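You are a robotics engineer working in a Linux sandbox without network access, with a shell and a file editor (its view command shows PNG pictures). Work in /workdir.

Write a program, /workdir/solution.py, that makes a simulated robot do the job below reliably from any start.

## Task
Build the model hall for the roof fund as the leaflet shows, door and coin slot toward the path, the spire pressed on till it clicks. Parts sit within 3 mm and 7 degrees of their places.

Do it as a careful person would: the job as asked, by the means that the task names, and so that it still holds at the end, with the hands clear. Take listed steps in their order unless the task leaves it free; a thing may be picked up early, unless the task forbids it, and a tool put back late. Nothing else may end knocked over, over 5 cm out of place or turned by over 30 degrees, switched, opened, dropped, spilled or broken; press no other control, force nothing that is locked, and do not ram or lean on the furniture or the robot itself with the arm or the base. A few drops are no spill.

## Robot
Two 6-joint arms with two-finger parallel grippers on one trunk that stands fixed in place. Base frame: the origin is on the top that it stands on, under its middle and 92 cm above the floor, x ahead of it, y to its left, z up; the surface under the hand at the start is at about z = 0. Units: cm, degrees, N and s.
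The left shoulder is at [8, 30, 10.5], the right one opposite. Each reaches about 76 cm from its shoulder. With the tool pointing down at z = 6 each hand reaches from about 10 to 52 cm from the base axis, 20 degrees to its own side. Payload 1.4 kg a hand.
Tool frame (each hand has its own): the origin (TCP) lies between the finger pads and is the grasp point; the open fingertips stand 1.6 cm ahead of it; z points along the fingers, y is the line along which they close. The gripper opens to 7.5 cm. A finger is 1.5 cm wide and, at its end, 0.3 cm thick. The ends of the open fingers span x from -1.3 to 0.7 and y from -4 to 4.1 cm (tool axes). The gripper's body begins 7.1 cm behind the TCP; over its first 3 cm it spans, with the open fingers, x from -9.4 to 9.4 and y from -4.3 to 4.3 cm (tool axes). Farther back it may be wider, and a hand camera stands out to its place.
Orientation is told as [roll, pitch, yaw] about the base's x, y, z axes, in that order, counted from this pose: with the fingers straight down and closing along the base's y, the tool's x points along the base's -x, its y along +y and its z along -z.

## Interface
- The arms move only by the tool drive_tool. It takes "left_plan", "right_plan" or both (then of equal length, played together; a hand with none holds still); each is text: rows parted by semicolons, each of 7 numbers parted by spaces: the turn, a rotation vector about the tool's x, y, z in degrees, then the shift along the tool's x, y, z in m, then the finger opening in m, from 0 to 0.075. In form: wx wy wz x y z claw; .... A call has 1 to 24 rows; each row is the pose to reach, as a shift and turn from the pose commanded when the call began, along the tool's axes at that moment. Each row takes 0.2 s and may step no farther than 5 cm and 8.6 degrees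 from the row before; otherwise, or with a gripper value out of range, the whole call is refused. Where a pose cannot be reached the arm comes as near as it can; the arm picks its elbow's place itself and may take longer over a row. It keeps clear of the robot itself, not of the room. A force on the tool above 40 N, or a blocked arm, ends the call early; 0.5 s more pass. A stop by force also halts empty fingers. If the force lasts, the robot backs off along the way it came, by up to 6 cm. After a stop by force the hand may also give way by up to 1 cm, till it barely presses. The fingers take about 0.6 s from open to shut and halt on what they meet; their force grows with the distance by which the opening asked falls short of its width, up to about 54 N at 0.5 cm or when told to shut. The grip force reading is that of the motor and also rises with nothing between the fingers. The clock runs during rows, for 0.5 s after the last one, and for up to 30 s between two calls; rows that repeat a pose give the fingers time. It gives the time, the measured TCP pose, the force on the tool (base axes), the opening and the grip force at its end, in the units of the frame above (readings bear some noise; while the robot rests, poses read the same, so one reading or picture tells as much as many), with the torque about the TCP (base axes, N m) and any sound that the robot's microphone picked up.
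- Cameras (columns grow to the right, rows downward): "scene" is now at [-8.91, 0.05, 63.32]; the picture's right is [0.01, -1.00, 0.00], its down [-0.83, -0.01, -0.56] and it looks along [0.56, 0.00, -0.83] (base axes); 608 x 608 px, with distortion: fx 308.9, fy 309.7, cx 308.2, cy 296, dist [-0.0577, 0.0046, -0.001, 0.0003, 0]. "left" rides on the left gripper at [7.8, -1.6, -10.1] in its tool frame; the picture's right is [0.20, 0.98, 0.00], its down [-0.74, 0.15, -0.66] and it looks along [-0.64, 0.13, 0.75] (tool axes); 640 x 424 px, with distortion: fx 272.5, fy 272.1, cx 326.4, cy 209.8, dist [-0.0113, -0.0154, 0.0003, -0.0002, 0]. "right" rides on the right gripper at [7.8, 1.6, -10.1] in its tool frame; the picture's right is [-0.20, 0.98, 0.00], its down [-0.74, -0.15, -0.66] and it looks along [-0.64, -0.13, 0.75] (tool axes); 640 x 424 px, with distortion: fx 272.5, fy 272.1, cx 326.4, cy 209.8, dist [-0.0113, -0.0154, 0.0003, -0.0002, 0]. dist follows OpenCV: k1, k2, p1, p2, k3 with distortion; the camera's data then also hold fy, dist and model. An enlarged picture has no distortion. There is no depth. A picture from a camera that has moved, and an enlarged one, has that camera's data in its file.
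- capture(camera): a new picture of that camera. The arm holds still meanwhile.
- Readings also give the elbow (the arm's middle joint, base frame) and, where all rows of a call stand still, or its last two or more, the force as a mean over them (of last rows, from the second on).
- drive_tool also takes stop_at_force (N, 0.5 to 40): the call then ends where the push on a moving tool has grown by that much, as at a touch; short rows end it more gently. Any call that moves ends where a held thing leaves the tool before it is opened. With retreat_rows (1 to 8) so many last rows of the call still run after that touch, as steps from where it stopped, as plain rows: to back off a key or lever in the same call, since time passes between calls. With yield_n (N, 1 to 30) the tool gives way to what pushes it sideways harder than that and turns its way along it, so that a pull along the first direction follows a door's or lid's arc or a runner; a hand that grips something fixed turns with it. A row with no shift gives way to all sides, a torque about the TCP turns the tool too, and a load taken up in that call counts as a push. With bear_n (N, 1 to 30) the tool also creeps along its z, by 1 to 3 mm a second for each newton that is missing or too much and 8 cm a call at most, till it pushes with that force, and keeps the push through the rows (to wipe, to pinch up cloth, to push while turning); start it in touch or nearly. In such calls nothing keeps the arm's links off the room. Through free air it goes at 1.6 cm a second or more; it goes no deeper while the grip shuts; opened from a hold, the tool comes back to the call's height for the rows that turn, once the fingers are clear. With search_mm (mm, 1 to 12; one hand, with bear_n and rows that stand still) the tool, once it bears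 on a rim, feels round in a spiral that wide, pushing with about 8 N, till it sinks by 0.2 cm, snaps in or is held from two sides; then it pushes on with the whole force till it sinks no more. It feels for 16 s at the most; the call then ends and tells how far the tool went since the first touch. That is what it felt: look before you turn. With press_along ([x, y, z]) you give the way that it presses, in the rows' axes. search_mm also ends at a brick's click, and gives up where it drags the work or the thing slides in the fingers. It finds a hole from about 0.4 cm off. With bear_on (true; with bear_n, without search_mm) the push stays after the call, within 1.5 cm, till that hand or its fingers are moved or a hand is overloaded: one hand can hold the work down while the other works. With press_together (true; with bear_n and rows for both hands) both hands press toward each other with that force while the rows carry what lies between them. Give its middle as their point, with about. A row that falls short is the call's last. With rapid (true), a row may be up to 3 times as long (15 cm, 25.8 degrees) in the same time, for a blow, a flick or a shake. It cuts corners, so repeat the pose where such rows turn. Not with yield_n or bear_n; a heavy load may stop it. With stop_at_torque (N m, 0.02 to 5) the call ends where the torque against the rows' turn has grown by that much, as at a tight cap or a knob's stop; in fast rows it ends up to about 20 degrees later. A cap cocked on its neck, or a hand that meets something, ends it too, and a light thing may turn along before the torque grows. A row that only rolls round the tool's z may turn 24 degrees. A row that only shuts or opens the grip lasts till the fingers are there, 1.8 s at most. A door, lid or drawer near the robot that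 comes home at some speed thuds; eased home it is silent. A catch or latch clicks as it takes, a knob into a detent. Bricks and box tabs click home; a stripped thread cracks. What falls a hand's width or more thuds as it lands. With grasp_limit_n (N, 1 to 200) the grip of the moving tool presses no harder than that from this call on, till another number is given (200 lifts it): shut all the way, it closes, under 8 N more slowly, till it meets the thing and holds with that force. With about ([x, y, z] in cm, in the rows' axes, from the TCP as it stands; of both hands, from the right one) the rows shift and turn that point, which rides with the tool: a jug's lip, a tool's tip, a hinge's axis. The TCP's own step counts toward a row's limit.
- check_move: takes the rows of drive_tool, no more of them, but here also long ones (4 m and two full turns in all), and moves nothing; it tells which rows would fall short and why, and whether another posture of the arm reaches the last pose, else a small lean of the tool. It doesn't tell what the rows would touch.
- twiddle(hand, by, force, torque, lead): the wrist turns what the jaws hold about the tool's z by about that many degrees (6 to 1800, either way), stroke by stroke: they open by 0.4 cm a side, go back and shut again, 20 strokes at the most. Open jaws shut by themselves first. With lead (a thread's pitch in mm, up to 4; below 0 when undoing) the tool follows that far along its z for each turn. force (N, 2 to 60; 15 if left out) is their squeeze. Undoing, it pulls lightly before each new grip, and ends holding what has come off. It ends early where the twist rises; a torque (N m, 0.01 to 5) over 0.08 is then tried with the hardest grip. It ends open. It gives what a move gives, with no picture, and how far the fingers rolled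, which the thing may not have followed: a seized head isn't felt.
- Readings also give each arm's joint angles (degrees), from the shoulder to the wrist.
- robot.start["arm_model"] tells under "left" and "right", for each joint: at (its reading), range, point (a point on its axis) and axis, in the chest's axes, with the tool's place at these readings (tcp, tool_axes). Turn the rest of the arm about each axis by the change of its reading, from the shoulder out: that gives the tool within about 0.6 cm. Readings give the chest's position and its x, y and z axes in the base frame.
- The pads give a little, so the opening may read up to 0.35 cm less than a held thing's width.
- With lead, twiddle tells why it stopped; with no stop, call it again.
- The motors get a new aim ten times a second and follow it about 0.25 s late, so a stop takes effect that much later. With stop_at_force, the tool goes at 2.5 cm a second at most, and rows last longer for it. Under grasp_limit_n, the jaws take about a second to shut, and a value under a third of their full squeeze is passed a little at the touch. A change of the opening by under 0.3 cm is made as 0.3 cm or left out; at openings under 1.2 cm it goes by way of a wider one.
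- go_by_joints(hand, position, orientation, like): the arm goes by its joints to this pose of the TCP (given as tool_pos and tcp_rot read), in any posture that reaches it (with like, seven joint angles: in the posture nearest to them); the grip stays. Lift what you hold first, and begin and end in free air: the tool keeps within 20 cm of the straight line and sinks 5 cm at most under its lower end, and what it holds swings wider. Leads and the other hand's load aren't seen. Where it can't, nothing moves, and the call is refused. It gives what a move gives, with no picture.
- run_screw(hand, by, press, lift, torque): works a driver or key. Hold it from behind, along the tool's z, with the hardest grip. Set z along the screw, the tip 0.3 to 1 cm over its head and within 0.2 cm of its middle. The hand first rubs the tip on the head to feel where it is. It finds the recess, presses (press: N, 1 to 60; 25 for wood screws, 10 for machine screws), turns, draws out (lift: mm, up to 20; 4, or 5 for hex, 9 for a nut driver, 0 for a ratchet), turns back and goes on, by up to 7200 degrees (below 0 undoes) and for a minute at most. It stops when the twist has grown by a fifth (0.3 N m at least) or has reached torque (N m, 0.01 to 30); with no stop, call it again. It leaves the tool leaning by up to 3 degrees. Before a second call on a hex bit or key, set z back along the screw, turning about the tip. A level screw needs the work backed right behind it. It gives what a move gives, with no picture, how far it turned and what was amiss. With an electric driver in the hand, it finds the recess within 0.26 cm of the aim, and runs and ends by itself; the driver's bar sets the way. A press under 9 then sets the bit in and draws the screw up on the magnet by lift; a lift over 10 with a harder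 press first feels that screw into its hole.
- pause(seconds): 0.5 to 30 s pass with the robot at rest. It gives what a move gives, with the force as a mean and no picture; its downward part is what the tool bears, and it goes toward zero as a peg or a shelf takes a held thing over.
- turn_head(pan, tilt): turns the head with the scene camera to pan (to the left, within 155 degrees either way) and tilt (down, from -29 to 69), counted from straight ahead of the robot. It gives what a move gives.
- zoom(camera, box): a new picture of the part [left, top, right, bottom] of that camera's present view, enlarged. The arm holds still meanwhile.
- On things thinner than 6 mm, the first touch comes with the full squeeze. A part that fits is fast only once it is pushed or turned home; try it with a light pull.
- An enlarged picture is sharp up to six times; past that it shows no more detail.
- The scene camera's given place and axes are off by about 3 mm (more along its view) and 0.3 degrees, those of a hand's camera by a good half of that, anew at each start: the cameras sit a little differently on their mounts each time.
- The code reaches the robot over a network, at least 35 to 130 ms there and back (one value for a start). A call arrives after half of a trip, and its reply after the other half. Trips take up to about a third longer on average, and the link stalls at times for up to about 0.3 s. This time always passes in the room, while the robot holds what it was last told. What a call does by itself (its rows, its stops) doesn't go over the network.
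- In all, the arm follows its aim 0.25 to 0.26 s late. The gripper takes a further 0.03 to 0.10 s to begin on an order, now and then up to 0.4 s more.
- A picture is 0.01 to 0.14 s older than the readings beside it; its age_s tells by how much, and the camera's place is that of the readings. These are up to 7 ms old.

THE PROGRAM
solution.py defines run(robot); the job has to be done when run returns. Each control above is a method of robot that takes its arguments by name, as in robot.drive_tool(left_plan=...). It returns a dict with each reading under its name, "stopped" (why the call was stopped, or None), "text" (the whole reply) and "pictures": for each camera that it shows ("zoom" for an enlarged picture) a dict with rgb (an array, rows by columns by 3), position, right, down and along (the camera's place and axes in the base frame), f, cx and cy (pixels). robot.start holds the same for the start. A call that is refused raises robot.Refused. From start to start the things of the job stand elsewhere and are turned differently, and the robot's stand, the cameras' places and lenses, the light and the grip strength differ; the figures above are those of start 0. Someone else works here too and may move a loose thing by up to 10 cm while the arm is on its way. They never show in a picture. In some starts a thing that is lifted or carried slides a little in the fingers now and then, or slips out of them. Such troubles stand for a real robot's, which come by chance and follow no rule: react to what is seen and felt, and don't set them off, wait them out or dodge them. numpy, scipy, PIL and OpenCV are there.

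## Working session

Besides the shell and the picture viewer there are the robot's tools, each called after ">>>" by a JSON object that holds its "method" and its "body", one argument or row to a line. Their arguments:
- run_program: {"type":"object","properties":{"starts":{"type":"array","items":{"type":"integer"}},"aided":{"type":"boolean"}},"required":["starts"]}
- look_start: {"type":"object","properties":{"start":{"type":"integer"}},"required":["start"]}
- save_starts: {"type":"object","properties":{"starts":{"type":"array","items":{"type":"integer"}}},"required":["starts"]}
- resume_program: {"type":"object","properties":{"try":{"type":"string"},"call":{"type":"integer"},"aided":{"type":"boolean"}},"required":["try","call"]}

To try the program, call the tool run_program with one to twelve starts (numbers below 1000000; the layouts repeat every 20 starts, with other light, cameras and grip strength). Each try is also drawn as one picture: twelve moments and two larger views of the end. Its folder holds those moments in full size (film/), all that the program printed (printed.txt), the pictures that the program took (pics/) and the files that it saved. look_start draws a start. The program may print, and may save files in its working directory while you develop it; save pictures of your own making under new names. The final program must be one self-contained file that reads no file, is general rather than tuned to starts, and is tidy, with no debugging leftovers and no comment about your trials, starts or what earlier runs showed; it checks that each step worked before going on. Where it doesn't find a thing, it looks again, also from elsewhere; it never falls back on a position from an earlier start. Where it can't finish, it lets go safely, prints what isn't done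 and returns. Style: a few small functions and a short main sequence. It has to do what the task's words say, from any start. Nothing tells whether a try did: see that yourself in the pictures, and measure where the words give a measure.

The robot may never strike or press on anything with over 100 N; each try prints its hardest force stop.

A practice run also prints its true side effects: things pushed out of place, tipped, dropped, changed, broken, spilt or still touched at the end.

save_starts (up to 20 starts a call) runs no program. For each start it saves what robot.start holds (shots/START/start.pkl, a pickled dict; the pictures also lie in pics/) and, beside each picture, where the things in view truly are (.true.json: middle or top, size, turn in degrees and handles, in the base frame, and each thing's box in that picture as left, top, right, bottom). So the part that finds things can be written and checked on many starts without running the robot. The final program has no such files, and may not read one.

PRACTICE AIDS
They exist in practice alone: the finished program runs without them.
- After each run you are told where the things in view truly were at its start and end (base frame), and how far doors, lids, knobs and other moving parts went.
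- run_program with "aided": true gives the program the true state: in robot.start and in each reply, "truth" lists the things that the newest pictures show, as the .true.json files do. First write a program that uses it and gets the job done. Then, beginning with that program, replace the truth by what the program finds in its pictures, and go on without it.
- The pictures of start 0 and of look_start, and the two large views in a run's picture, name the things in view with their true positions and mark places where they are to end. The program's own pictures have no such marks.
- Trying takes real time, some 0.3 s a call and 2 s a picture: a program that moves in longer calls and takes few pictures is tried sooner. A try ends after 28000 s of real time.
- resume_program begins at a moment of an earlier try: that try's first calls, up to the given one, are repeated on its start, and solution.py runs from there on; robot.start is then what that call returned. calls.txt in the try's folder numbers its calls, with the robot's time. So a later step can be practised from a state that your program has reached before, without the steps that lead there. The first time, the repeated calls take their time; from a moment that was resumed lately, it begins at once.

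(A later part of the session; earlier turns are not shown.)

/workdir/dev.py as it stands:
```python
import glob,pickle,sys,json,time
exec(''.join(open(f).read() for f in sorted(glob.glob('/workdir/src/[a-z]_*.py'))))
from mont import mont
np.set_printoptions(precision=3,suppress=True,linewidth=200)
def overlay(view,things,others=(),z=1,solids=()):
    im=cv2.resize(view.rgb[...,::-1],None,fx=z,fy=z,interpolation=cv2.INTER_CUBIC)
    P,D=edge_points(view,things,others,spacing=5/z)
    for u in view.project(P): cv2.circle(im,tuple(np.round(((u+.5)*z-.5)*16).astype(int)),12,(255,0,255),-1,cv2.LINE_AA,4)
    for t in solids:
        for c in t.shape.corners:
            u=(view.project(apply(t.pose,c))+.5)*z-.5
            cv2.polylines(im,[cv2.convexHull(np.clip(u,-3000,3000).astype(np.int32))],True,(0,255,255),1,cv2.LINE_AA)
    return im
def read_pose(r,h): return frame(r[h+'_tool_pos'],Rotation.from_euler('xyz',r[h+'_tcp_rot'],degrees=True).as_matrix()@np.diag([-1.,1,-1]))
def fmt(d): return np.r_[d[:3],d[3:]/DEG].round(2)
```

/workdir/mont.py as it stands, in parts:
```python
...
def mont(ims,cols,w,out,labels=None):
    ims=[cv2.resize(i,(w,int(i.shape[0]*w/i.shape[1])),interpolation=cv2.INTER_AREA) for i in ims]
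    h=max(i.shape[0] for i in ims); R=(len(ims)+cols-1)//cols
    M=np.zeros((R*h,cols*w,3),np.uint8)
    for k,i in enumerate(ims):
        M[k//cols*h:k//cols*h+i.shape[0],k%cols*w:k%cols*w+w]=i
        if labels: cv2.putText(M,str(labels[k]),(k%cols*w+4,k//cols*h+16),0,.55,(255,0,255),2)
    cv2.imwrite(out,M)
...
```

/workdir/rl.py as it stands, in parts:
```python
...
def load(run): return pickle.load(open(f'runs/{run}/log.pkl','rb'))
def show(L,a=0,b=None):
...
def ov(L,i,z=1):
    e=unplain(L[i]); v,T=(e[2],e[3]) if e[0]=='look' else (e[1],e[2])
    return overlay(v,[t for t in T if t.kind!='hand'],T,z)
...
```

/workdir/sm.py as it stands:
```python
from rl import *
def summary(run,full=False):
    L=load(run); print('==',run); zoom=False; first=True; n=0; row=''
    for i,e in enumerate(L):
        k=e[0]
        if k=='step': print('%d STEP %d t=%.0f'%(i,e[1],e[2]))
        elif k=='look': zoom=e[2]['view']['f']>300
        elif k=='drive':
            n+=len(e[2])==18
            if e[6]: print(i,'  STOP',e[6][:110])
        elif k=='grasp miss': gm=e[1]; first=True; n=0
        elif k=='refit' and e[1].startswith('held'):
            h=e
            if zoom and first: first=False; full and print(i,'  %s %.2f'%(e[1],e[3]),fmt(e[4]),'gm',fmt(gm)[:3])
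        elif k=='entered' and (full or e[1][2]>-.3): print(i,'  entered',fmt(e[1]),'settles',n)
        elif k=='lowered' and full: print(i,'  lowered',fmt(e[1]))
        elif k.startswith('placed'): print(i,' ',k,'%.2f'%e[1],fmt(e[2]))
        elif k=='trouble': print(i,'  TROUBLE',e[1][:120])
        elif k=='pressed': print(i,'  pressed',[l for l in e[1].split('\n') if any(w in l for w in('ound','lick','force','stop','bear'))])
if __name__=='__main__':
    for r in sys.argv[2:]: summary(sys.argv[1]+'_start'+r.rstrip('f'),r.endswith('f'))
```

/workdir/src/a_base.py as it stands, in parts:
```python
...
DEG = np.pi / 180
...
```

>>> {"method": "run_program", "body": {
  "starts": [0,2,1,6,9,11,4]
}}

```text
start 0: the program ran to its end; ended at 76 s after 51 calls; force stops 0; side effects: none; picture: runs/013_start0/film.png
truly, at the start (base frame, cm): corner post middle [23.8, -9.8, 6.0], turned -90.0 degrees; corner post middle [23.8, -15.3, 6.0], turned -90.0 degrees; corner post middle [29.3, -9.8, 6.0], turned -90.0 degrees; corner post middle [29.3, -15.3, 6.0], turned -90.0 degrees; door wall middle [23.8, 25.2, 5.3], turned -90.0 degrees; long window wall middle [29.8, 25.2, 5.3], turned -90.0 degrees; short window wall middle [35.8, 21.2, 5.3], turned -90.0 degrees; short window wall middle [35.8, 30.7, 5.3], turned -90.0 degrees; model roof middle [44.3, -15.3, 5.2], turned -90.0 degrees; bell tower middle [45.8, 31.2, 4.4], turned -90.0 degrees; chimney middle [45.8, 19.2, 3.8], turned -90.0 degrees; door step middle [45.8, 11.2, 2.8], turned -90.0 degrees; lawn sign middle [23.8, -21.8, 4.7], turned -90.0 degrees; model tree middle [30.3, -21.8, 5.6], turned -90.0 degrees; spire middle [45.8, 25.2, 4.0], turned -90.0 degrees; dinner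 bun middle [49.0, -34.5, 2.2]
truly, at the end (base frame, cm): corner post middle [23.8, -9.8, 6.0], turned -90.0 degrees; corner post middle [23.8, -15.3, 6.0], turned -90.0 degrees; corner post middle [29.3, -9.8, 6.0], turned -90.0 degrees; corner post middle [29.3, -15.3, 6.0], turned -90.0 degrees; door wall middle [23.8, 25.2, 5.3], turned -90.0 degrees; long window wall middle [29.8, 25.2, 5.3], turned -90.0 degrees; short window wall middle [35.8, 21.2, 5.3], turned -90.0 degrees; short window wall middle [35.8, 30.7, 5.3], turned -90.0 degrees; model roof middle [44.3, -15.3, 5.2], turned -90.0 degrees; bell tower middle [45.8, 31.2, 4.4], turned -90.0 degrees; chimney middle [45.8, 19.2, 3.8], turned -90.0 degrees; door step middle [26.3, 5.2, 4.3], turned -90.0 degrees; lawn sign middle [23.8, -21.8, 4.7], turned -90.0 degrees; model tree middle [30.3, -21.8, 5.6], turned -90.0 degrees; spire middle [45.8, 25.2, 4.0], turned -90.0 degrees; measuring cup middle [33.9, 48.0, 3.0], turned 110.0 degrees

start 2: the program ran to its end; ended at 101 s after 65 calls; force stops 0; side effects: none; picture: runs/013_start2/film.png
truly, at the start (base frame, cm): corner post middle [23.8, -9.8, 6.0], turned -90.0 degrees; corner post middle [23.8, -15.3, 6.0], turned -90.0 degrees; corner post middle [29.3, -9.8, 6.0], turned -90.0 degrees; corner post middle [29.3, -15.3, 6.0], turned -90.0 degrees; door wall middle [23.8, 25.2, 5.3], turned -90.0 degrees; long window wall middle [29.8, 25.2, 5.3], turned -90.0 degrees; short window wall middle [35.8, 21.2, 5.3], turned -90.0 degrees; short window wall middle [35.8, 30.7, 5.3], turned -90.0 degrees; model roof middle [44.3, -15.3, 5.2], turned -90.0 degrees; bell tower middle [45.8, 31.2, 4.4], turned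 -90.0 degrees; chimney middle [45.8, 19.2, 3.8], turned -90.0 degrees; door step middle [45.8, 11.2, 2.8], turned -90.0 degrees; lawn sign middle [23.8, -21.8, 4.7], turned -90.0 degrees; model tree middle [30.3, -21.8, 5.6], turned -90.0 degrees; spire middle [45.8, 25.2, 4.0], turned -90.0 degrees; dinner bun middle [49.0, -34.5, 2.2]
truly, at the end (base frame, cm): corner post middle [23.8, -9.8, 6.0], turned -90.0 degrees; corner post middle [23.8, -15.3, 6.0], turned -90.0 degrees; corner post middle [29.3, -9.8, 6.0], turned -90.0 degrees; corner post middle [29.3, -15.3, 6.0], turned -90.0 degrees; door wall middle [23.8, 25.2, 5.3], turned -90.0 degrees; long window wall middle [32.2, 25.2, 3.2], turned -89.0 degrees; short window wall middle [36.2, 21.2, 5.2], turned -90.0 degrees; short window wall middle [36.2, 30.7, 5.2], turned -90.0 degrees; model roof middle [44.3, -15.3, 5.2], turned -90.0 degrees; bell tower middle [45.8, 31.2, 4.4], turned -90.0 degrees; chimney middle [45.8, 19.2, 3.8], turned -90.0 degrees; door step middle [45.8, 11.2, 2.8], turned -90.0 degrees; lawn sign middle [23.8, -21.8, 4.7], turned -90.0 degrees; model tree middle [30.3, -21.8, 5.6], turned -90.0 degrees; spire middle [45.8, 25.2, 4.0], turned -90.0 degrees; measuring cup middle [33.9, 48.0, 3.0], turned 110.0 degrees
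the tower is not where it was
the tower is not where it was
the tower is not where it was
the tower is not where it was
LET[number])
    ~~~~~^^^^^^^^^^^^^^^^^^^^^^^
  File "solution.py", line 1305, in build
    raise Trouble(f"the {seat.kind} could not be built in")
<run_path>.Trouble: the tower could not be built in

start 1: the program ran to its end; ended at 33 s after 20 calls; force stops 0; side effects: none; picture: runs/013_start1/film.png
truly, at the start (base frame, cm): corner post middle [23.8, -19.8, 6.0], turned -90.0 degrees; corner post middle [23.8, -25.3, 6.0], turned -90.0 degrees; corner post middle [29.3, -19.8, 6.0], turned -90.0 degrees; corner post middle [29.3, -25.3, 6.0], turned -90.0 degrees; door wall middle [23.8, 15.2, 5.3], turned -90.0 degrees; long window wall middle [29.8, 15.2, 5.3], turned -90.0 degrees; short window wall middle [35.8, 11.2, 5.3], turned -90.0 degrees; short window wall middle [35.8, 20.7, 5.3], turned -90.0 degrees; model roof middle [44.3, -25.3, 5.2], turned -90.0 degrees; bell tower middle [45.8, 21.2, 4.4], turned -90.0 degrees; chimney middle [45.8, 9.2, 3.8], turned -90.0 degrees; door step middle [45.8, 1.2, 2.8], turned -90.0 degrees; lawn sign middle [23.8, -31.8, 4.7], turned -90.0 degrees; model tree middle [30.3, -31.8, 5.6], turned -90.0 degrees; spire middle [45.8, 15.2, 4.0], turned -90.0 degrees; measuring cup middle [33.9, 38.0, 3.0], turned 110.0 degrees
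truly, at the end (base frame, cm): corner post middle [23.8, -19.8, 6.0], turned -90.0 degrees; door wall middle [23.8, 15.2, 5.3], turned -90.0 degrees; long window wall middle [29.8, 15.2, 5.3], turned -90.0 degrees; short window wall middle [35.8, 11.2, 5.3], turned -90.0 degrees; short window wall middle [35.8, 20.7, 5.3], turned -90.0 degrees; model roof middle [44.3, -25.3, 5.2], turned -90.0 degrees; bell tower middle [45.8, 21.2, 4.4], turned -90.0 degrees; chimney middle [45.8, 9.2, 3.8], turned -90.0 degrees; door step middle [45.8, 1.2, 2.8], turned -90.0 degrees; lawn sign middle [23.8, -31.8, 4.7], turned -90.0 degrees; model tree middle [30.3, -31.8, 5.6], turned -90.0 degrees; spire middle [45.8, 15.2, 4.0], turned -90.0 degrees; hall model board middle [36.8, -4.8, 1.7], turned -90.0 degrees; lawn base middle [29.3, -4.8, 3.0], turned -90.0 degrees; model hall leaflet middle [64.5, -4.8, 13.3], turned -90.0 degrees; soup bowl middle [49.5, 36.0, 2.7], turned 90.0 degrees
the chimney is not where it was
                  ~~~~~~~~~~^^^^^^^^^^^^^^^^^^^^^^^^^^^^^^^^^^^^^^^^^^^
  File "solution.py", line 588, in reach
    raise Trouble("a pose is out of reach")
<run_path>.Trouble: a pose is out of reach

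start 6: the program ran to its end; ended at 169 s after 93 calls; force stops 0; side effects: none; picture: runs/013_start6/film.png
truly, at the start (base frame, cm): corner post middle [23.8, -9.8, 6.0], turned -90.0 degrees; corner post middle [23.8, -15.3, 6.0], turned -90.0 degrees; corner post middle [29.3, -9.8, 6.0], turned -90.0 degrees; corner post middle [29.3, -15.3, 6.0], turned -90.0 degrees; door wall middle [23.8, 25.2, 5.3], turned -90.0 degrees; long window wall middle [29.8, 25.2, 5.3], turned -90.0 degrees; short window wall middle [35.8, 21.2, 5.3], turned -90.0 degrees; short window wall middle [35.8, 30.7, 5.3], turned -90.0 degrees; model roof middle [44.3, -15.3, 5.2], turned -90.0 degrees; bell tower middle [45.8, 31.2, 4.4], turned -90.0 degrees; chimney middle [45.8, 19.2, 3.8], turned -90.0 degrees; door step middle [45.8, 11.2, 2.8], turned -90.0 degrees; lawn sign middle [23.8, -21.8, 4.7], turned -90.0 degrees; model tree middle [30.3, -21.8, 5.6], turned -90.0 degrees; spire middle [45.8, 25.2, 4.0], turned -90.0 degrees; dinner bun middle [49.0, -34.5, 2.2]
truly, at the end (base frame, cm): corner post middle [23.8, -9.8, 6.0], turned -90.0 degrees; corner post middle [23.8, -15.3, 6.0], turned -90.0 degrees; corner post middle [29.3, -9.8, 6.0], turned -90.0 degrees; corner post middle [29.3, -15.3, 6.0], turned -90.0 degrees; door wall middle [23.8, 25.2, 5.3], turned -90.0 degrees; long window wall middle [29.8, 25.2, 5.3], turned -90.0 degrees; short window wall middle [35.8, 21.2, 5.3], turned -90.0 degrees; short window wall middle [35.8, 30.7, 5.3], turned -90.0 degrees; model roof middle [44.3, -15.3, 5.2], turned -90.0 degrees; bell tower middle [45.8, 31.2, 4.4], turned -90.0 degrees; chimney middle [45.8, 19.2, 3.8],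 turned -90.0 degrees; door step middle [45.8, 11.2, 2.8], turned -90.0 degrees; lawn sign middle [23.7, -1.4, 5.2], turned -90.0 degrees; model tree middle [23.7, 11.8, 6.1], turned -23.0 degrees; spire middle [45.8, 25.2, 4.0], turned -90.0 degrees; measuring cup middle [33.9, 48.0, 3.0], turned 110.0 degrees
truly, parts that move: kitchen scale tare button slides from 0 (shut) to 2 (open) mm: -0 at the start, -0 to -0 on the way, -0 at the end

start 9: the program ran to its end; ended at 223 s after 119 calls; force stops 0; side effects: none; picture: runs/013_start9/film.png
truly, at the start (base frame, cm): corner post middle [18.8, -4.8, 6.0], turned -90.0 degrees; corner post middle [18.8, -10.3, 6.0], turned -90.0 degrees; corner post middle [24.3, -4.8, 6.0], turned -90.0 degrees; corner post middle [24.3, -10.3, 6.0], turned -90.0 degrees; door wall middle [18.8, 30.2, 5.3], turned -90.0 degrees; long window wall middle [24.8, 30.2, 5.3], turned -90.0 degrees; short window wall middle [30.8, 26.2, 5.3], turned -90.0 degrees; short window wall middle [30.8, 35.7, 5.3], turned -90.0 degrees; model roof middle [39.3, -10.3, 5.2], turned -90.0 degrees; bell tower middle [40.8, 36.2, 4.4], turned -90.0 degrees; chimney middle [40.8, 24.2, 3.8], turned -90.0 degrees; door step middle [40.8, 16.2, 2.8], turned -90.0 degrees; lawn sign middle [18.8, -16.8, 4.7], turned -90.0 degrees; model tree middle [25.3, -16.8, 5.6], turned -90.0 degrees; spire middle [40.8, 30.2, 4.0], turned -90.0 degrees; dinner bun middle [44.0, -29.5, 2.2]
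truly, at the end (base frame, cm): corner post middle [18.8, -4.8, 6.0], turned -90.0 degrees; corner post middle [18.8, -10.3, 6.0], turned -90.0 degrees; corner post middle [24.3, -4.8, 6.0], turned -90.0 degrees; corner post middle [24.3, -10.3, 6.0], turned -90.0 degrees; door wall middle [18.8, 30.2, 5.3], turned -90.0 degrees; long window wall middle [24.8, 30.2, 5.3], turned -90.0 degrees; short window wall middle [30.8, 26.2, 5.3], turned -90.0 degrees; short window wall middle [30.8, 35.7, 5.3], turned -90.0 degrees; model roof middle [39.3, -10.4, 5.2], turned -90.0 degrees; bell tower middle [39.4, -10.4, 9.8], turned 89.0 degrees; chimney middle [40.8, 24.2, 3.8], turned -90.0 degrees; door step middle [40.8, 16.2, 2.8], turned -90.0 degrees; lawn sign middle [18.8, -16.8, 4.7], turned -90.0 degrees; model tree middle [25.3, -16.8, 5.6], turned -90.0 degrees; spire middle [39.4, -10.4, 13.2], turned 149.0 degrees; measuring cup middle [28.9, 53.0, 3.0], turned 110.0 degrees

start 11: the program ran to its end; ended at 125 s after 79 calls; force stops 0; side effects: none; picture: runs/013_start11/film.png
truly, at the start (base frame, cm): corner post middle [18.8, 0.2, 6.0], turned -90.0 degrees; corner post middle [18.8, -5.3, 6.0], turned -90.0 degrees; corner post middle [24.3, 0.2, 6.0], turned -90.0 degrees; corner post middle [24.3, -5.3, 6.0], turned -90.0 degrees; door wall middle [18.8, 35.2, 5.3], turned -90.0 degrees; long window wall middle [24.8, 35.2, 5.3], turned -90.0 degrees; short window wall middle [30.8, 31.2, 5.3], turned -90.0 degrees; short window wall middle [30.8, 40.7, 5.3], turned -90.0 degrees; model roof middle [39.3, -5.3, 5.2], turned -90.0 degrees; bell tower middle [40.8, 41.2, 4.4], turned -90.0 degrees; chimney middle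 [40.8, 29.2, 3.8], turned -90.0 degrees; door step middle [40.8, 21.2, 2.8], turned -90.0 degrees; lawn sign middle [18.8, -11.8, 4.7], turned -90.0 degrees; model tree middle [25.3, -11.8, 5.6], turned -90.0 degrees; spire middle [40.8, 35.2, 4.0], turned -90.0 degrees; dinner bun middle [44.1, -34.1, 2.4]
truly, at the end (base frame, cm): corner post middle [18.8, 0.2, 6.0], turned -90.0 degrees; corner post middle [18.8, -5.3, 6.0], turned -90.0 degrees; corner post middle [24.3, 0.2, 6.0], turned -90.0 degrees; corner post middle [24.3, -5.3, 6.0], turned -90.0 degrees; door wall middle [18.8, 35.2, 5.3], turned -90.0 degrees; long window wall middle [24.8, 35.2, 5.3], turned -90.0 degrees; short window wall middle [30.8, 31.2, 5.3], turned -90.0 degrees; short window wall middle [30.8, 40.7, 5.3], turned -90.0 degrees; model roof middle [39.3, -5.3, 5.2], turned -90.0 degrees; bell tower middle [40.8, 41.2, 4.4], turned -90.0 degrees; chimney middle [40.8, 29.2, 3.8], turned -90.0 degrees; door step middle [21.3, 15.3, 4.3], turned -90.0 degrees; lawn sign middle [18.7, 8.6, 5.2], turned -90.0 degrees; model tree middle [25.3, -11.8, 5.6], turned -90.0 degrees; spire middle [40.8, 35.2, 4.0], turned -90.0 degrees; measuring cup middle [28.9, 58.0, 3.0], turned 110.0 degrees

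start 4: the program ran to its end; ended at 99 s after 58 calls; force stops 0; side effects: none; picture: runs/013_start4/film.png
truly, at the start (base frame, cm): corner post middle [23.8, -4.8, 6.0], turned -90.0 degrees; corner post middle [23.8, -10.3, 6.0], turned -90.0 degrees; corner post middle [29.3, -4.8, 6.0], turned -90.0 degrees; corner post middle [29.3, -10.3, 6.0], turned -90.0 degrees; door wall middle [23.8, 30.2, 5.3], turned -90.0 degrees; long window wall middle [29.8, 30.2, 5.3], turned -90.0 degrees; short window wall middle [35.8, 26.2, 5.3], turned -90.0 degrees; short window wall middle [35.8, 35.7, 5.3], turned -90.0 degrees; model roof middle [44.3, -10.3, 5.2], turned -90.0 degrees; bell tower middle [45.8, 36.2, 4.4], turned -90.0 degrees; chimney middle [45.8, 24.2, 3.8], turned -90.0 degrees; door step middle [45.8, 16.2, 2.8], turned -90.0 degrees; lawn sign middle [23.8, -16.8, 4.7], turned -90.0 degrees; model tree middle [30.3, -16.8, 5.6], turned -90.0 degrees; spire middle [45.8, 30.2, 4.0], turned -90.0 degrees; dinner bun middle [49.0, -29.5, 2.2]
truly, at the end (base frame, cm): corner post middle [23.8, -4.8, 6.0], turned -90.0 degrees; corner post middle [23.8, -10.3, 6.0], turned -90.0 degrees; corner post middle [29.3, -4.8, 6.0], turned -90.0 degrees; corner post middle [29.3, -10.3, 6.0], turned -90.0 degrees; door wall middle [23.8, 30.2, 5.3], turned -90.0 degrees; long window wall middle [29.8, 30.2, 5.3], turned -90.0 degrees; short window wall middle [35.8, 26.2, 5.3], turned -90.0 degrees; short window wall middle [35.8, 35.7, 5.3], turned -90.0 degrees; model roof middle [44.3, -10.3, 5.2], turned -90.0 degrees; bell tower middle [45.8, 36.2, 4.4], turned -90.0 degrees; chimney middle [45.8, 24.2, 3.8], turned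 -90.0 degrees; door step middle [45.8, 16.2, 2.8], turned -90.0 degrees; lawn sign middle [23.8, -16.8, 4.7], turned -90.0 degrees; model tree middle [23.7, 16.8, 6.1], turned -21.0 degrees; spire middle [45.8, 30.2, 4.0], turned -90.0 degrees; measuring cup middle [33.9, 53.0, 3.0], turned 110.0 degrees
no way was found to bring the chimney to its place
no way was found to bring the chimney to its place
no way was found to bring the chimney to its place
no way was found to bring the chimney to its place
T[number])
    ~~~~~^^^^^^^^^^^^^^^^^^^^^^^
  File "solution.py", line 1305, in build
    raise Trouble(f"the {seat.kind} could not be built in")
<run_path>.Trouble: the chimney could not be built in
```

```bash
cd /workdir; python3 sm.py 013 0f 6f 11f 4f | cut -c1-130; python3 rl.py 013_start2 16 60 | cut -c1-150; python3 rl.py 013_start1 16 40 | cut -c1-150
```

```text
== 013_start0
40 STEP 8 t=4
70   held step 0.86 [-0.14 -0.07  0.07  0.39  1.72 -0.18] gm [-0.03  0.08  0.05]
102   entered [ 0.01  0.02 -0.49  0.88 -1.42  0.06] settles 4
109   placed step 0.88 [-0.   -0.01 -0.05  0.38 -0.33  0.68]
== 013_start6
40 STEP 13 t=4
65   held tree 0.80 [ 0.   -0.12  0.01  0.05 -0.06  0.  ] gm [-0.   -0.11  0.1 ]
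82   entered [-0.22 -0.01 -0.6  -1.65  0.36 -0.15] settles 4
85   lowered [-0.22  0.05  0.89  0.    0.08 -0.24]
92   placed tree 0.51 [-0.26 -0.04  0.6   0.06  2.23  0.43]
94 STEP 14 t=78
119   held sign 0.91 [ 0.01 -0.09 -0.06  0.04 -0.   -0.18] gm [-0.08  0.07  0.11]
157   entered [ 0.02  0.03 -1.02 -0.88  0.67  0.16] settles 10
160   lowered [-0.    0.01  0.05  0.09  0.44  0.07]
167   placed sign 0.86 [-0.01  0.03 -0.16 -0.79  0.52  0.51]
== 013_start11
40 STEP 14 t=4
66   held sign 0.86 [-0.03  0.04  0.03 -0.19 -0.18 -0.08] gm [0.03 0.03 0.06]
72   entered [-0.02  0.   -0.72 -0.69  0.01  0.33] settles 0
75   lowered [-0.03 -0.01  0.01  0.05 -0.05  0.32]
82   placed sign 0.93 [-0.04  0.07 -0.21 -0.47  0.63  0.47]
84 STEP 8 t=59
117   held step 0.82 [-0.08 -0.12  0.07  0.16  0.05 -0.01] gm [0.09 0.04 0.11]
132   entered [-0.05  0.04 -0.44  0.95  2.7  -0.1 ] settles 1
139   placed step 0.74 [-0.02  0.04 -0.01  0.16  0.84  0.21]
== 013_start4
40 STEP 13 t=4
65   held tree 0.82 [-0.    0.14  0.02  1.99 -0.2  -0.19] gm [ 0.16 -0.05  0.11]
71   entered [-0.02  0.01 -0.82 -1.9  -0.19 -0.48] settles 0
74   lowered [-0.01  0.01 -0.08 -0.1   0.1  -0.03]
81   placed tree 0.67 [ 0.07  0.12 -0.21 -0.33 -0.18  0.25]
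83 STEP 10 t=60
88   TROUBLE no way was found to bring the chimney to its place
99   TROUBLE no way was found to bring the chimney to its place
105   TROUBLE no way was found to bring the chimney to its place
111   TROUBLE no way was found to bring the chimney to its place
16 print 0.166
17 print 0.167
18 print 0.198
19 print 0.17
20 print 0.173
21 print 0.201
22 print 0.179
23 print 0.212
24 print 0.219
25 print 0.171
26 print 0.166
27 print 0.166
28 print 0.197
29 print 0.197
30 print 0.178
31 print 0.199
32 print 0.211
33 print 0.176
34 print 0.19
35 print 0.174
36 print 0.175
37 print 0.213
40 step 11 4.3
41 PLAN 6.97 (['tower', 'left'], 'lean 48')
42 drive l 2 q [-24.8 -16.9  84.2  61.3  89.8   0.5] q-c [ 0.04  0.46  0.8  -0.81  0.04  0.05] w 7.49 F [-0.1  1.4 -3. ] 
43 drive l 18 q [ -1.8 -11.4 131.2   7.2  89.3  -0.4] q-c [-0.36 -0.72 -0.59  0.61  0.51  0.65] w 4.19 F [0.  0.6 4.2] 
44 look f=272 found 0.63 err [-0.31  1.27 -1.64  4.44 -1.89 -0.75]
45   refit tower 0.51 [-0.02 -0.02  0.    0.    0.03 -0.33]
46 trouble the tower is not where it was
47 drive l 4 q [ -1.8 -11.4 131.3   7.1  89.3  -0.4] q-c [-0.34 -0.74 -0.52  0.51  0.51  0.65] w 5.18 F [0.5 0.5 3.2] 
48 drive l 9 q [ -1.9 -12.7 128.   11.5  89.4  -0.4] q-c [-0.11 -0.05  0.71 -0.45  0.09  0.03] w 5.18 F [-1.4  0.6 -2.2] 
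49 drive l 2 q [ -2.  -12.8 127.9  11.5  89.4  -0.4] q-c [-0.06  1.23 -0.03  0.04 -0.03 -0.02] w 5.18 F [ 3.4  0.6 -2.8] 
50 drive l 17 q [-24.4 -16.9  87.9  54.5  91.1   0.2] q-c [ 0.25 -0.44  1.47 -1.08 -0.78 -0.55] w 5.18 F [-1.4 -1.7 -6.7] 
52 PLAN 6.99 (['tower', 'left'], 'lean 48')
53 drive l 2 q [-24.6 -15.7  86.2  59.   90.8   0.2] q-c [-0.04  1.23 -0.12  0.63 -0.1  -0.02] w 5.18 F [2.7 1.2 1.2] 
54 drive l 18 q [ -1.5 -12.6 133.1   2.8  90.6  -0.2] q-c [-0.24 -0.59 -0.35  0.59  0.2   0.39] w 4.19 F [-2.3  1.1  1.6] 
55 look f=272 found 0.70 err [ 0.51  1.31 -1.72  3.88  0.02  0.01]
56   refit tower 0.78 [ 0.    0.03 -0.   -0.02  0.04 -0.  ]
57 drive l 8 q [ -2.   -5.8 129.6   2.7  88.7  -0.5] q-c [ 0.06 -1.13 -0.82  0.25  0.19  0.85] w 4.19 F [-1.5 -0.3  7. ] 
58 look f=272 found 0.53 err [ 0.8   1.08 -1.68  3.92  0.14  0.03]
59 look f=796 found 0.53 err [ 0.8   1.08 -1.68  3.92  0.14  0.03]
16 print 0.234
17 print 0.234
18 print 0.225
19 print 0.224
20 print 0.165
21 print 0.165
22 print 0.237
23 print 0.237
24 print 0.174
25 print 0.172
26 print 0.234
27 print 0.234
28 print 0.164
29 print 0.164
30 print 0.165
31 print 0.165
32 print 0.224
33 print 0.225
34 print 0.174
35 print 0.174
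36 print 0.237
37 print 0.237
```

```bash
cd /workdir; python3 - <<'E'
from rl import *
L=load('013_start9')
for i,e in enumerate(L):
    if e[0]=='pressed':
        print(i,e[2],'c-q',((e[3]-e[4])/DEG).round(2),'q',(e[4]/DEG).round(2),e[5],e[6],[l for l in e[1].split('\n') if 'lick' in l or 'ound' in l]); last=e
    elif e[0] in('entered','lowered','trouble','plan') or e[0].startswith('placed'): show(L,i,i+1)
print(last[7]); print(last[1][-400:])
E
ls runs/013_start6/pics | head -20
```

```text
41 PLAN 2.76 (['tower', 'left'], 'lean 32')
116 entered [ 0.03  0.   -0.79  0.7   0.22  0.08]
119 lowered [ 0.06  0.    0.01  0.03 -0.18 -0.06]
126 placed tower 0.819 [ 0.04 -0.03 -0.04  0.05  0.15  0.09]
129 PLAN 3.74 (['spire', 'left'], 'lean 32')
189 entered [ 0.01 -0.04 -0.71  0.38  0.53 -0.43]
192 lowered [ 0.07 -0.11  0.15 -0.57 -0.28 -0.1 ]
195 lowered [ 0.08 -0.11  0.15 -0.6  -0.34 -0.08]
197 6 c-q [ 0.13  0.86  0.15 -0.03  0.03  0.1 ] q [49.54 36.34 57.5  52.98 83.79 -5.49] [ 4.2 -3.4  5.3] [0.08, 0.08, -0.01] []
199 10 c-q [-0.01  2.03  0.43 -0.81  0.34  0.  ] q [49.41 36.42 57.58 52.85 83.83 -5.51] [-5.5  6.5  0.3] [0.02, 0.05, -0.07] []
201 14 c-q [-0.02  5.09  3.03  3.82  0.32  0.06] q [49.49 36.53 57.98 52.88 83.91 -5.58] [ 1.5 -1.6 17.2] [0.04, 0.0, -0.03] []
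203 18 c-q [-0.05  5.34  2.9   3.36  0.39 -0.02] q [49.5  36.51 58.07 52.78 83.91 -5.58] [-4.8  6.6 12.1] [0.0, 0.0, -0.03] []
205 22 c-q [-0.13  7.48  4.99  6.98  0.63  0.07] q [49.48 36.62 58.31 53.1  83.87 -5.7 ] [-3.4  3.2 20. ] [-0.01, -0.08, 0.02] []
207 26 c-q [0.02 8.65 6.06 9.07 0.67 0.12] q [49.48 36.8  58.6  53.21 83.84 -5.72] [ 0.3  0.4 24.9] [-0.01, -0.08, -0.02] []
209 30 c-q [-0.1   9.5   6.48  9.91  0.89  0.02] q [49.49 37.12 58.98 52.96 83.87 -5.73] [-0.4 -0.8 28.3] [-0.05, -0.09, 0.0] []
211 30 c-q [ 0.01  9.9   6.5  10.04  0.83  0.07] q [49.58 37.08 59.16 52.78 83.81 -5.78] [-1.9  3.2 26.7] [0.04, -0.13, 0.06] []
213 30 c-q [0. 0. 0. 0. 0. 0.] q [49.45 36.09 58.41 52.31 83.81 -5.58] [ 0.  -1.1  3.8] [0.05, -0.01, 0.06] []
215 32 c-q [0.01 6.93 3.14 4.4  0.42 0.07] q [49.58 35.91 59.83 51.52 83.78 -5.63] [-1.5  3.6 21.7] [0.1, 0.04, 0.01] []
217 32 c-q [-0.11  8.99  4.39  7.4   0.85  0.06] q [49.43 36.3  60.65 51.23 83.82 -5.68] [-1.8  1.6 29. ] [0.04, -0.11, 0.03] []
227 placed spire 0.634 [ 0.04 -0.08  0.03 -0.68  0.02 -0.45]
['stopped', 'text', 't', 'left_tool_pos', 'left_tcp_rot', 'left_contact_force', 'left_mean force', 'left_torque', 'left_width', 'left_grip_force', 'left_joint angles', 'left_elbow', 'right_tool_pos', 'right_tcp_rot', 'right_contact_force', 'right_mean force', 'right_torque', 'right_width', 'right_grip_force', 'right_joint angles', 'right_elbow', "left joints allow a turn about the tool's z of", 'chest position', 'chest axes', 'head pan, tilt', 'stops so far', 'pictures']
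, -0.12]
right_torque: [0.0, -0.03, 0.03]
right_width: 7.5
right_grip_force: 0.0
right_joint angles: [-25.0, -15.1, 0.0, 85.0, 60.5, 90.0, -0.2]
right_elbow: [1.61, -27.89, 35.99]
left joints allow a turn about the tool's z of: [110.0, -120.0]
chest position: [0.0, 0.01, 10.51]
chest axes: [[1.0, 0.0, 0.0004], [0.0, 1.0, -0.0001], [-0.0004, 0.0001, 1.0]]
head pan, tilt: [0.0, 55.0]
stops so far: 1
000_left.json
000_left.png
000_right.json
000_right.png
000_scene.json
000_scene.png
007_scene.json
007_scene.png
008_zoom.json
008_zoom.png
009_zoom.json
009_zoom.png
010_zoom.json
010_zoom.png
013_scene.json
013_scene.png
018_right.json
018_right.png
021_right.json
021_right.png
```

```bash
cd /workdir; python3 - <<'E'
from rl import *
L=load('013_start9')
for i,e in enumerate(L):
    if e[0]=='drive':
        x=[l for l in e[7].split('\n') if not l.startswith(('t:','left_','right_','chest','head','left joints','right joints','stops so'))]
        if x: print(i,x)
show(L,150,226)
E
python3 rl.py 013_start2 60 100 | cut -c1-130 | grep -v print
```

```text
200 ['heard: snap']
212 ['stopped in row 4 (left hand): the arm was blocked (hand on something outside); the commanded pose is now the measured one']
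150 look f=272 found 0.93 err [-0.47  0.32 -2.05  2.45 -0.59 -3.32]
151   refit held spire 0.79 [-0.05  0.11  0.02 -0.12 -0.68  0.  ]
152 drive l 3 q [  7.8  -1.5 113.4  42.9 119.5  67.2] q-c [-0.1   0.24 -0.23  0.12 -0.07 -0.02] w 2.98 F [ 3.3 -1.7  1.3] 
153 drive l 24 q [42.9 25.  68.5 52.5 89.9  5.6] q-c [-0.25  0.57  1.54 -1.06  1.12  1.41] w 2.98 F [-1.9  1.6 -4.7] 
154 drive l 7 q [48.6 27.9 60.2 54.4 84.4 -5.8] q-c [-0.36 -0.95  1.21 -0.91  0.77  0.52] w 2.98 F [-7.1  9.2 -5.6] 
155 look f=272 found 0.89 err [-0.14  1.91 -4.15  4.06  0.48 -3.24]
156   refit held spire 0.89 [-0.08  0.11  0.08 -0.02 -0.2  -0.01]
157 drive l 12 q [49.4 35.6 54.  56.1 84.4 -5.8] q-c [-0.22 -0.24  0.19 -0.    0.3   0.03] w 2.98 F [-4.7  3.9 -2.8] 
158 look f=272 found 0.93 err [-0.07  2.26 -4.9   4.61  0.49 -3.31]
159 look f=737 found 0.93 err [-0.07  2.26 -4.9   4.61  0.49 -3.31]
160   refit tower 0.93 [ 0.   -0.   -0.   -0.   -0.11  0.17]
161   refit held spire 0.75 [-0.06  0.13  0.03 -0.43 -0.38  0.05]
162 miss [-0.23 -0.15  0.01 -0.4   0.38 -0.26] 1.401
163 miss [-0.23 -0.15  0.01 -0.4   0.38 -0.26] 1.401
164 drive l 18 q [49.3 35.6 54.  56.2 83.6 -5.6] q-c [-0.08  0.11  0.18  0.05  0.05  0.06] w 2.98 F [0.9 0.3 0.5] 
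165 miss [-0.03 -0.07  0.01  0.01 -0.34 -0.07] 1.433
166 drive l 18 q [49.4 35.5 54.1 55.9 83.4 -5.7] q-c [ 0.05  0.11  0.32 -0.32  0.1  -0.08] w 2.98 F [-0.8  1.3 -1.6] 
167 miss [-0.05  0.08  0.01  0.28 -0.21  0.14] 1.465
168 drive l 18 q [49.3 35.6 54.1 56.2 83.3 -5.7] q-c [-0.08  0.18  0.22 -0.02 -0.13 -0.11] w 2.98 F [ 0.1 -0.6  0.3] 
169 look f=272 found 0.91 err [ 0.09  2.11 -4.52  4.36  0.58 -3.29]
170 look f=742 found 0.91 err [ 0.09  2.11 -4.52  4.36  0.58 -3.29]
171   refit tower 0.90 [ 0.   -0.   -0.    0.01 -0.04  0.06]
172   refit held spire 0.74 [-0.06  0.13  0.04 -0.53 -0.21  0.07]
173 miss [ 0.13 -0.    0.01 -0.02 -0.41  0.26] 1.326
174 miss [ 0.13 -0.    0.01 -0.02 -0.41  0.26] 1.326
175 drive l 18 q [49.3 35.5 54.1 56.4 83.5 -5.5] q-c [ 0.04  0.1   0.15  0.28 -0.12  0.05] w 2.98 F [ 3.3 -3.5  2.5] 
176 miss [ 0.16 -0.06  0.01 -0.18 -0.44  0.01] 1.365
177 drive l 18 q [49.3 35.5 54.  56.1 83.6 -5.7] q-c [-0.02  0.14  0.16  0.13 -0.15 -0.07] w 2.98 F [ 3.3 -3.8  3.2] 
178 miss [ 0.03 -0.01  0.01 -0.14 -0.15  0.09] 1.437
179 look f=272 found 0.92 err [ 0.08  2.23 -4.68  4.5   0.5  -3.31]
180 look f=733 found 0.92 err [ 0.08  2.23 -4.68  4.5   0.5  -3.31]
181   refit tower 0.91 [ 0.   -0.   -0.   -0.01 -0.06 -0.11]
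182   refit held spire 0.75 [-0.06  0.13  0.03 -0.56 -0.38  0.07]
183 miss [ 0.03 -0.01  0.01 -0.04 -0.18  0.01] 1.402
184 drive l 22 q [49.3 37.8 54.3 55.9 83.7 -5.7] q-c [ 0.03 -1.48  0.47 -0.18 -0.03 -0.06] w 2.98 F [-2.4  2.7 -0.1] 
185 look f=272 found 0.90 err [ 0.06  1.96 -4.26  4.11  0.48 -3.27]
186 look f=932 found 0.90 err [ 0.06  1.96 -4.26  4.11  0.48 -3.27]
187   refit tower 0.92 [-0.01 -0.01 -0.    0.02  0.03  0.41]
188   refit held spire 0.67 [-0.06  0.13  0.02 -0.48 -0.38  0.06]
189 entered [ 0.01 -0.04 -0.71  0.38  0.53 -0.43]
190 drive l 6 q [49.4 36.3 57.4 53.1 83.8 -5.5] q-c [-0.06  0.18 -0.68  0.32 -0.32 -0.18] w 2.98 F [ 3.9 -3.6  3.8] 
191 look f=272 found 0.92 err [ 0.07  1.68 -3.54  3.6   0.59 -3.14]
192 lowered [ 0.07 -0.11  0.15 -0.57 -0.28 -0.1 ]
193 drive l 5 q [49.4 36.3 57.5 53.  83.7 -5.6] q-c [-0.03 -0.13  0.13 -0.27 -0.26 -0.09] w 2.98 F [ 0.9 -2.8  3.1] 
194 look f=272 found 0.90 err [ 0.06  1.62 -3.46  3.53  0.67 -3.09]
195 lowered [ 0.08 -0.11  0.15 -0.6  -0.34 -0.08]
196 drive l 5 q [49.5 36.3 57.5 53.  83.8 -5.5] q-c [-0.13 -0.86 -0.15  0.03 -0.03 -0.1 ] w 2.98 F [ 4.2 -3.4  5.3] 
60   refit tower 0.58 [ 0.02  0.01 -0.01 -0.02  0.12  0.25]
61 drive l 13 q [ -2.3  -5.5 130.8  -1.4  87.8  -0.2] q-c [-0.07 -4.54 -4.11  4.01 -0.78  0.94] w 4.19 F [-4.9  0.2 27.4] 
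62 look f=272 found 0.68 err [ 1.15  0.15 -0.82  3.09  1.31  0.4 ]
63   refit tower 0.63 [-0.01  0.01  0.    0.04  0.04 -0.18]
64 grasp miss [4.82 0.24 2.25 0.33 5.94 1.16]
65 drive l 18 q [ -2.7  -1.3 133.3  -5.3  86.4  -0.7] q-c [-0.01 -0.55 -0.82 -0.52 -0.86  0.99] w 4.19 F [0.4 0.3 2.6] 
66 drive l 10 q [ -2.7   0.2 133.3  -5.4  86.3  -0.8] q-c [ 0.03 -1.1   0.25 -0.19 -0.24  0.04] w 4.19 F [-3.5 -0.4  0.6] 
67 look f=272 found 0.31 err [ 1.15  0.15 -0.82  3.09  1.31  0.4 ]
68   refit tower 0.00 [0. 0. 0. 0. 0. 0.]
69 trouble the tower is not where it was
70 drive l 4 q [ -2.7   0.4 133.3  -5.4  86.3  -0.8] q-c [-0.   -0.89  0.26 -0.23 -0.24  0.02] w 5.18 F [-3.5  0.4  1.6] 
71 drive l 9 q [ -2.7  -1.9 130.8  -0.6  86.3  -0.8] q-c [ 0.03  0.05  0.55 -0.32  0.    0.02] w 5.18 F [-0.3 -0.5 -1.5] 
72 drive l 4 q [ -2.7 -14.5 130.4  -0.2  86.3  -0.8] q-c [ 0.    0.63 -0.38  0.4   0.03 -0.02] w 5.18 F [2.7 0.3 0.7] 
73 drive l 17 q [-24.3 -17.2  87.8  54.6  91.1   0.2] q-c [ 0.43 -0.77  1.36 -1.01 -0.81 -0.55] w 5.18 F [-3.1 -2.1 -8.1] 
78 PLAN 6.4 (['tower', 'left'], 'lean 48')
79 drive l 2 q [-24.6 -15.8  86.   59.   90.9   0.2] q-c [-0.04  0.98 -0.17  0.62  0.   -0.02] w 5.18 F [1.9 0.2 1.6] 
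80 drive l 17 q [ -3.  -12.1 132.6   3.9  88.9  -0.8] q-c [-0.54 -0.49 -0.62  0.96  0.57  0.6 ] w 4.19 F [-0.2  0.5  1.9] 
81 look f=272 found 0.50 err [ 1.22 -0.42 -1.69  7.01  1.65  0.44]
82   refit tower 0.41 [-0.15  0.12  0.   -0.    0.   -0.08]
83 trouble the tower is not where it was
84 drive l 4 q [ -2.9 -12.1 132.6   3.8  88.7  -0.8] q-c [-0.5  -0.54 -0.56  0.82  0.34  0.59] w 5.18 F [0.2 0.2 3.4] 
85 drive l 9 q [ -2.9 -13.4 129.3   8.3  88.9  -0.7] q-c [-0.01 -0.14  0.79 -0.38  0.19  0.07] w 5.18 F [-0.7  0.6 -0.7] 
86 drive l 2 q [ -3.  -13.5 129.3   8.4  88.8  -0.8] q-c [-0.11  1.22 -0.01  0.05 -0.07 -0.05] w 5.18 F [ 3.6  0.2 -1.3] 
87 drive l 17 q [-24.6 -16.9  87.7  54.5  90.9  -0.1] q-c [ 0.12 -0.49  1.27 -1.05 -0.98 -0.84] w 5.18 F [-2.1 -0.4 -4.5] 
90 PLAN 6.4 (['tower', 'left'], 'lean 48')
91 drive l 2 q [-24.6 -15.6  85.9  59.1  90.8  -0.1] q-c [ 0.02  1.19 -0.12  0.5   0.08 -0.03] w 5.18 F [1.9 1.3 0.4] 
92 drive l 17 q [ -2.9 -12.1 132.7   3.7  88.9  -0.6] q-c [-0.44 -0.51 -0.44  0.72  0.5   0.76] w 4.19 F [-2.1  0.7  1.3] 
93 look f=272 found 0.53 err [ 0.95 -0.56 -1.79  7.44  0.84  0.1 ]
94   refit tower 0.39 [-0.18  0.01  0.    0.01  0.01 -0.33]
95 trouble the tower is not where it was
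96 drive l 4 q [ -2.6 -12.1 132.7   3.5  89.   -0.9] q-c [-0.19 -0.52 -0.43  0.52  0.62  0.48] w 5.18 F [-1.9  0.7  1.4] 
97 drive l 9 q [ -2.7 -13.3 129.4   8.   89.   -0.9] q-c [-0.09 -0.09  0.77 -0.43 -0.    0.  ] w 5.18 F [-1.8 -0.2 -2.2] 
98 drive l 2 q [ -2.8 -13.4 129.4   8.   89.   -0.9] q-c [-0.05  1.26 -0.03  0.02  0.    0.02] w 5.18 F [ 2.2 -0.3 -1.8] 
99 drive l 17 q [-24.3 -16.7  87.8  54.5  91.4   0.3] q-c [ 0.44 -0.25  1.35 -1.02 -0.49 -0.44] w 5.18 F [-1.4 -0.6 -4.7] Traceback (most recent call last):
  File "<stdin>", line 7, in <module>
  File "/workdir/rl.py", line 17, in show
    else: print(i,k,*[fmt(x) if isinstance(x,np.ndarray) and x.shape==(6,) else np.round(x,3) if not isinstance(x,str) else x for x in e[1:]])
                                                                                ~~~~~~~~^^^^^
    return _wrapfunc(a, 'round', decimals=decimals, out=out)
    return _wrapit(obj, method, *args, **kwds)
    result = getattr(arr, method)(*args, **kwds)
numpy._core._exceptions._UFuncNoLoopError: ufunc 'multiply' did not contain a loop with signature matching types (dtype('<U46'), dtype('float64')) -> None
```

```bash
cd /workdir; python3 - <<'E'
from rl import *
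L=load('013_start9'); L2=load('013_start2'); L6=load('013_start6')
z=[i for i,e in enumerate(L) if e[0]=='look' and e[2]['view']['f']>300]
print(z)
ims=[ov(L,i) for i in (z[-3],z[-2],z[-1])]+[ov(L2,44),ov(L2,58),cv2.imread('runs/013_start6/pics/013_scene.png')[:403]]
mont(ims,3,640,'pics/m.png')
E
```

```text
[48, 73, 85, 96, 107, 113, 124, 137, 159, 170, 180, 186, 219, 225]
```

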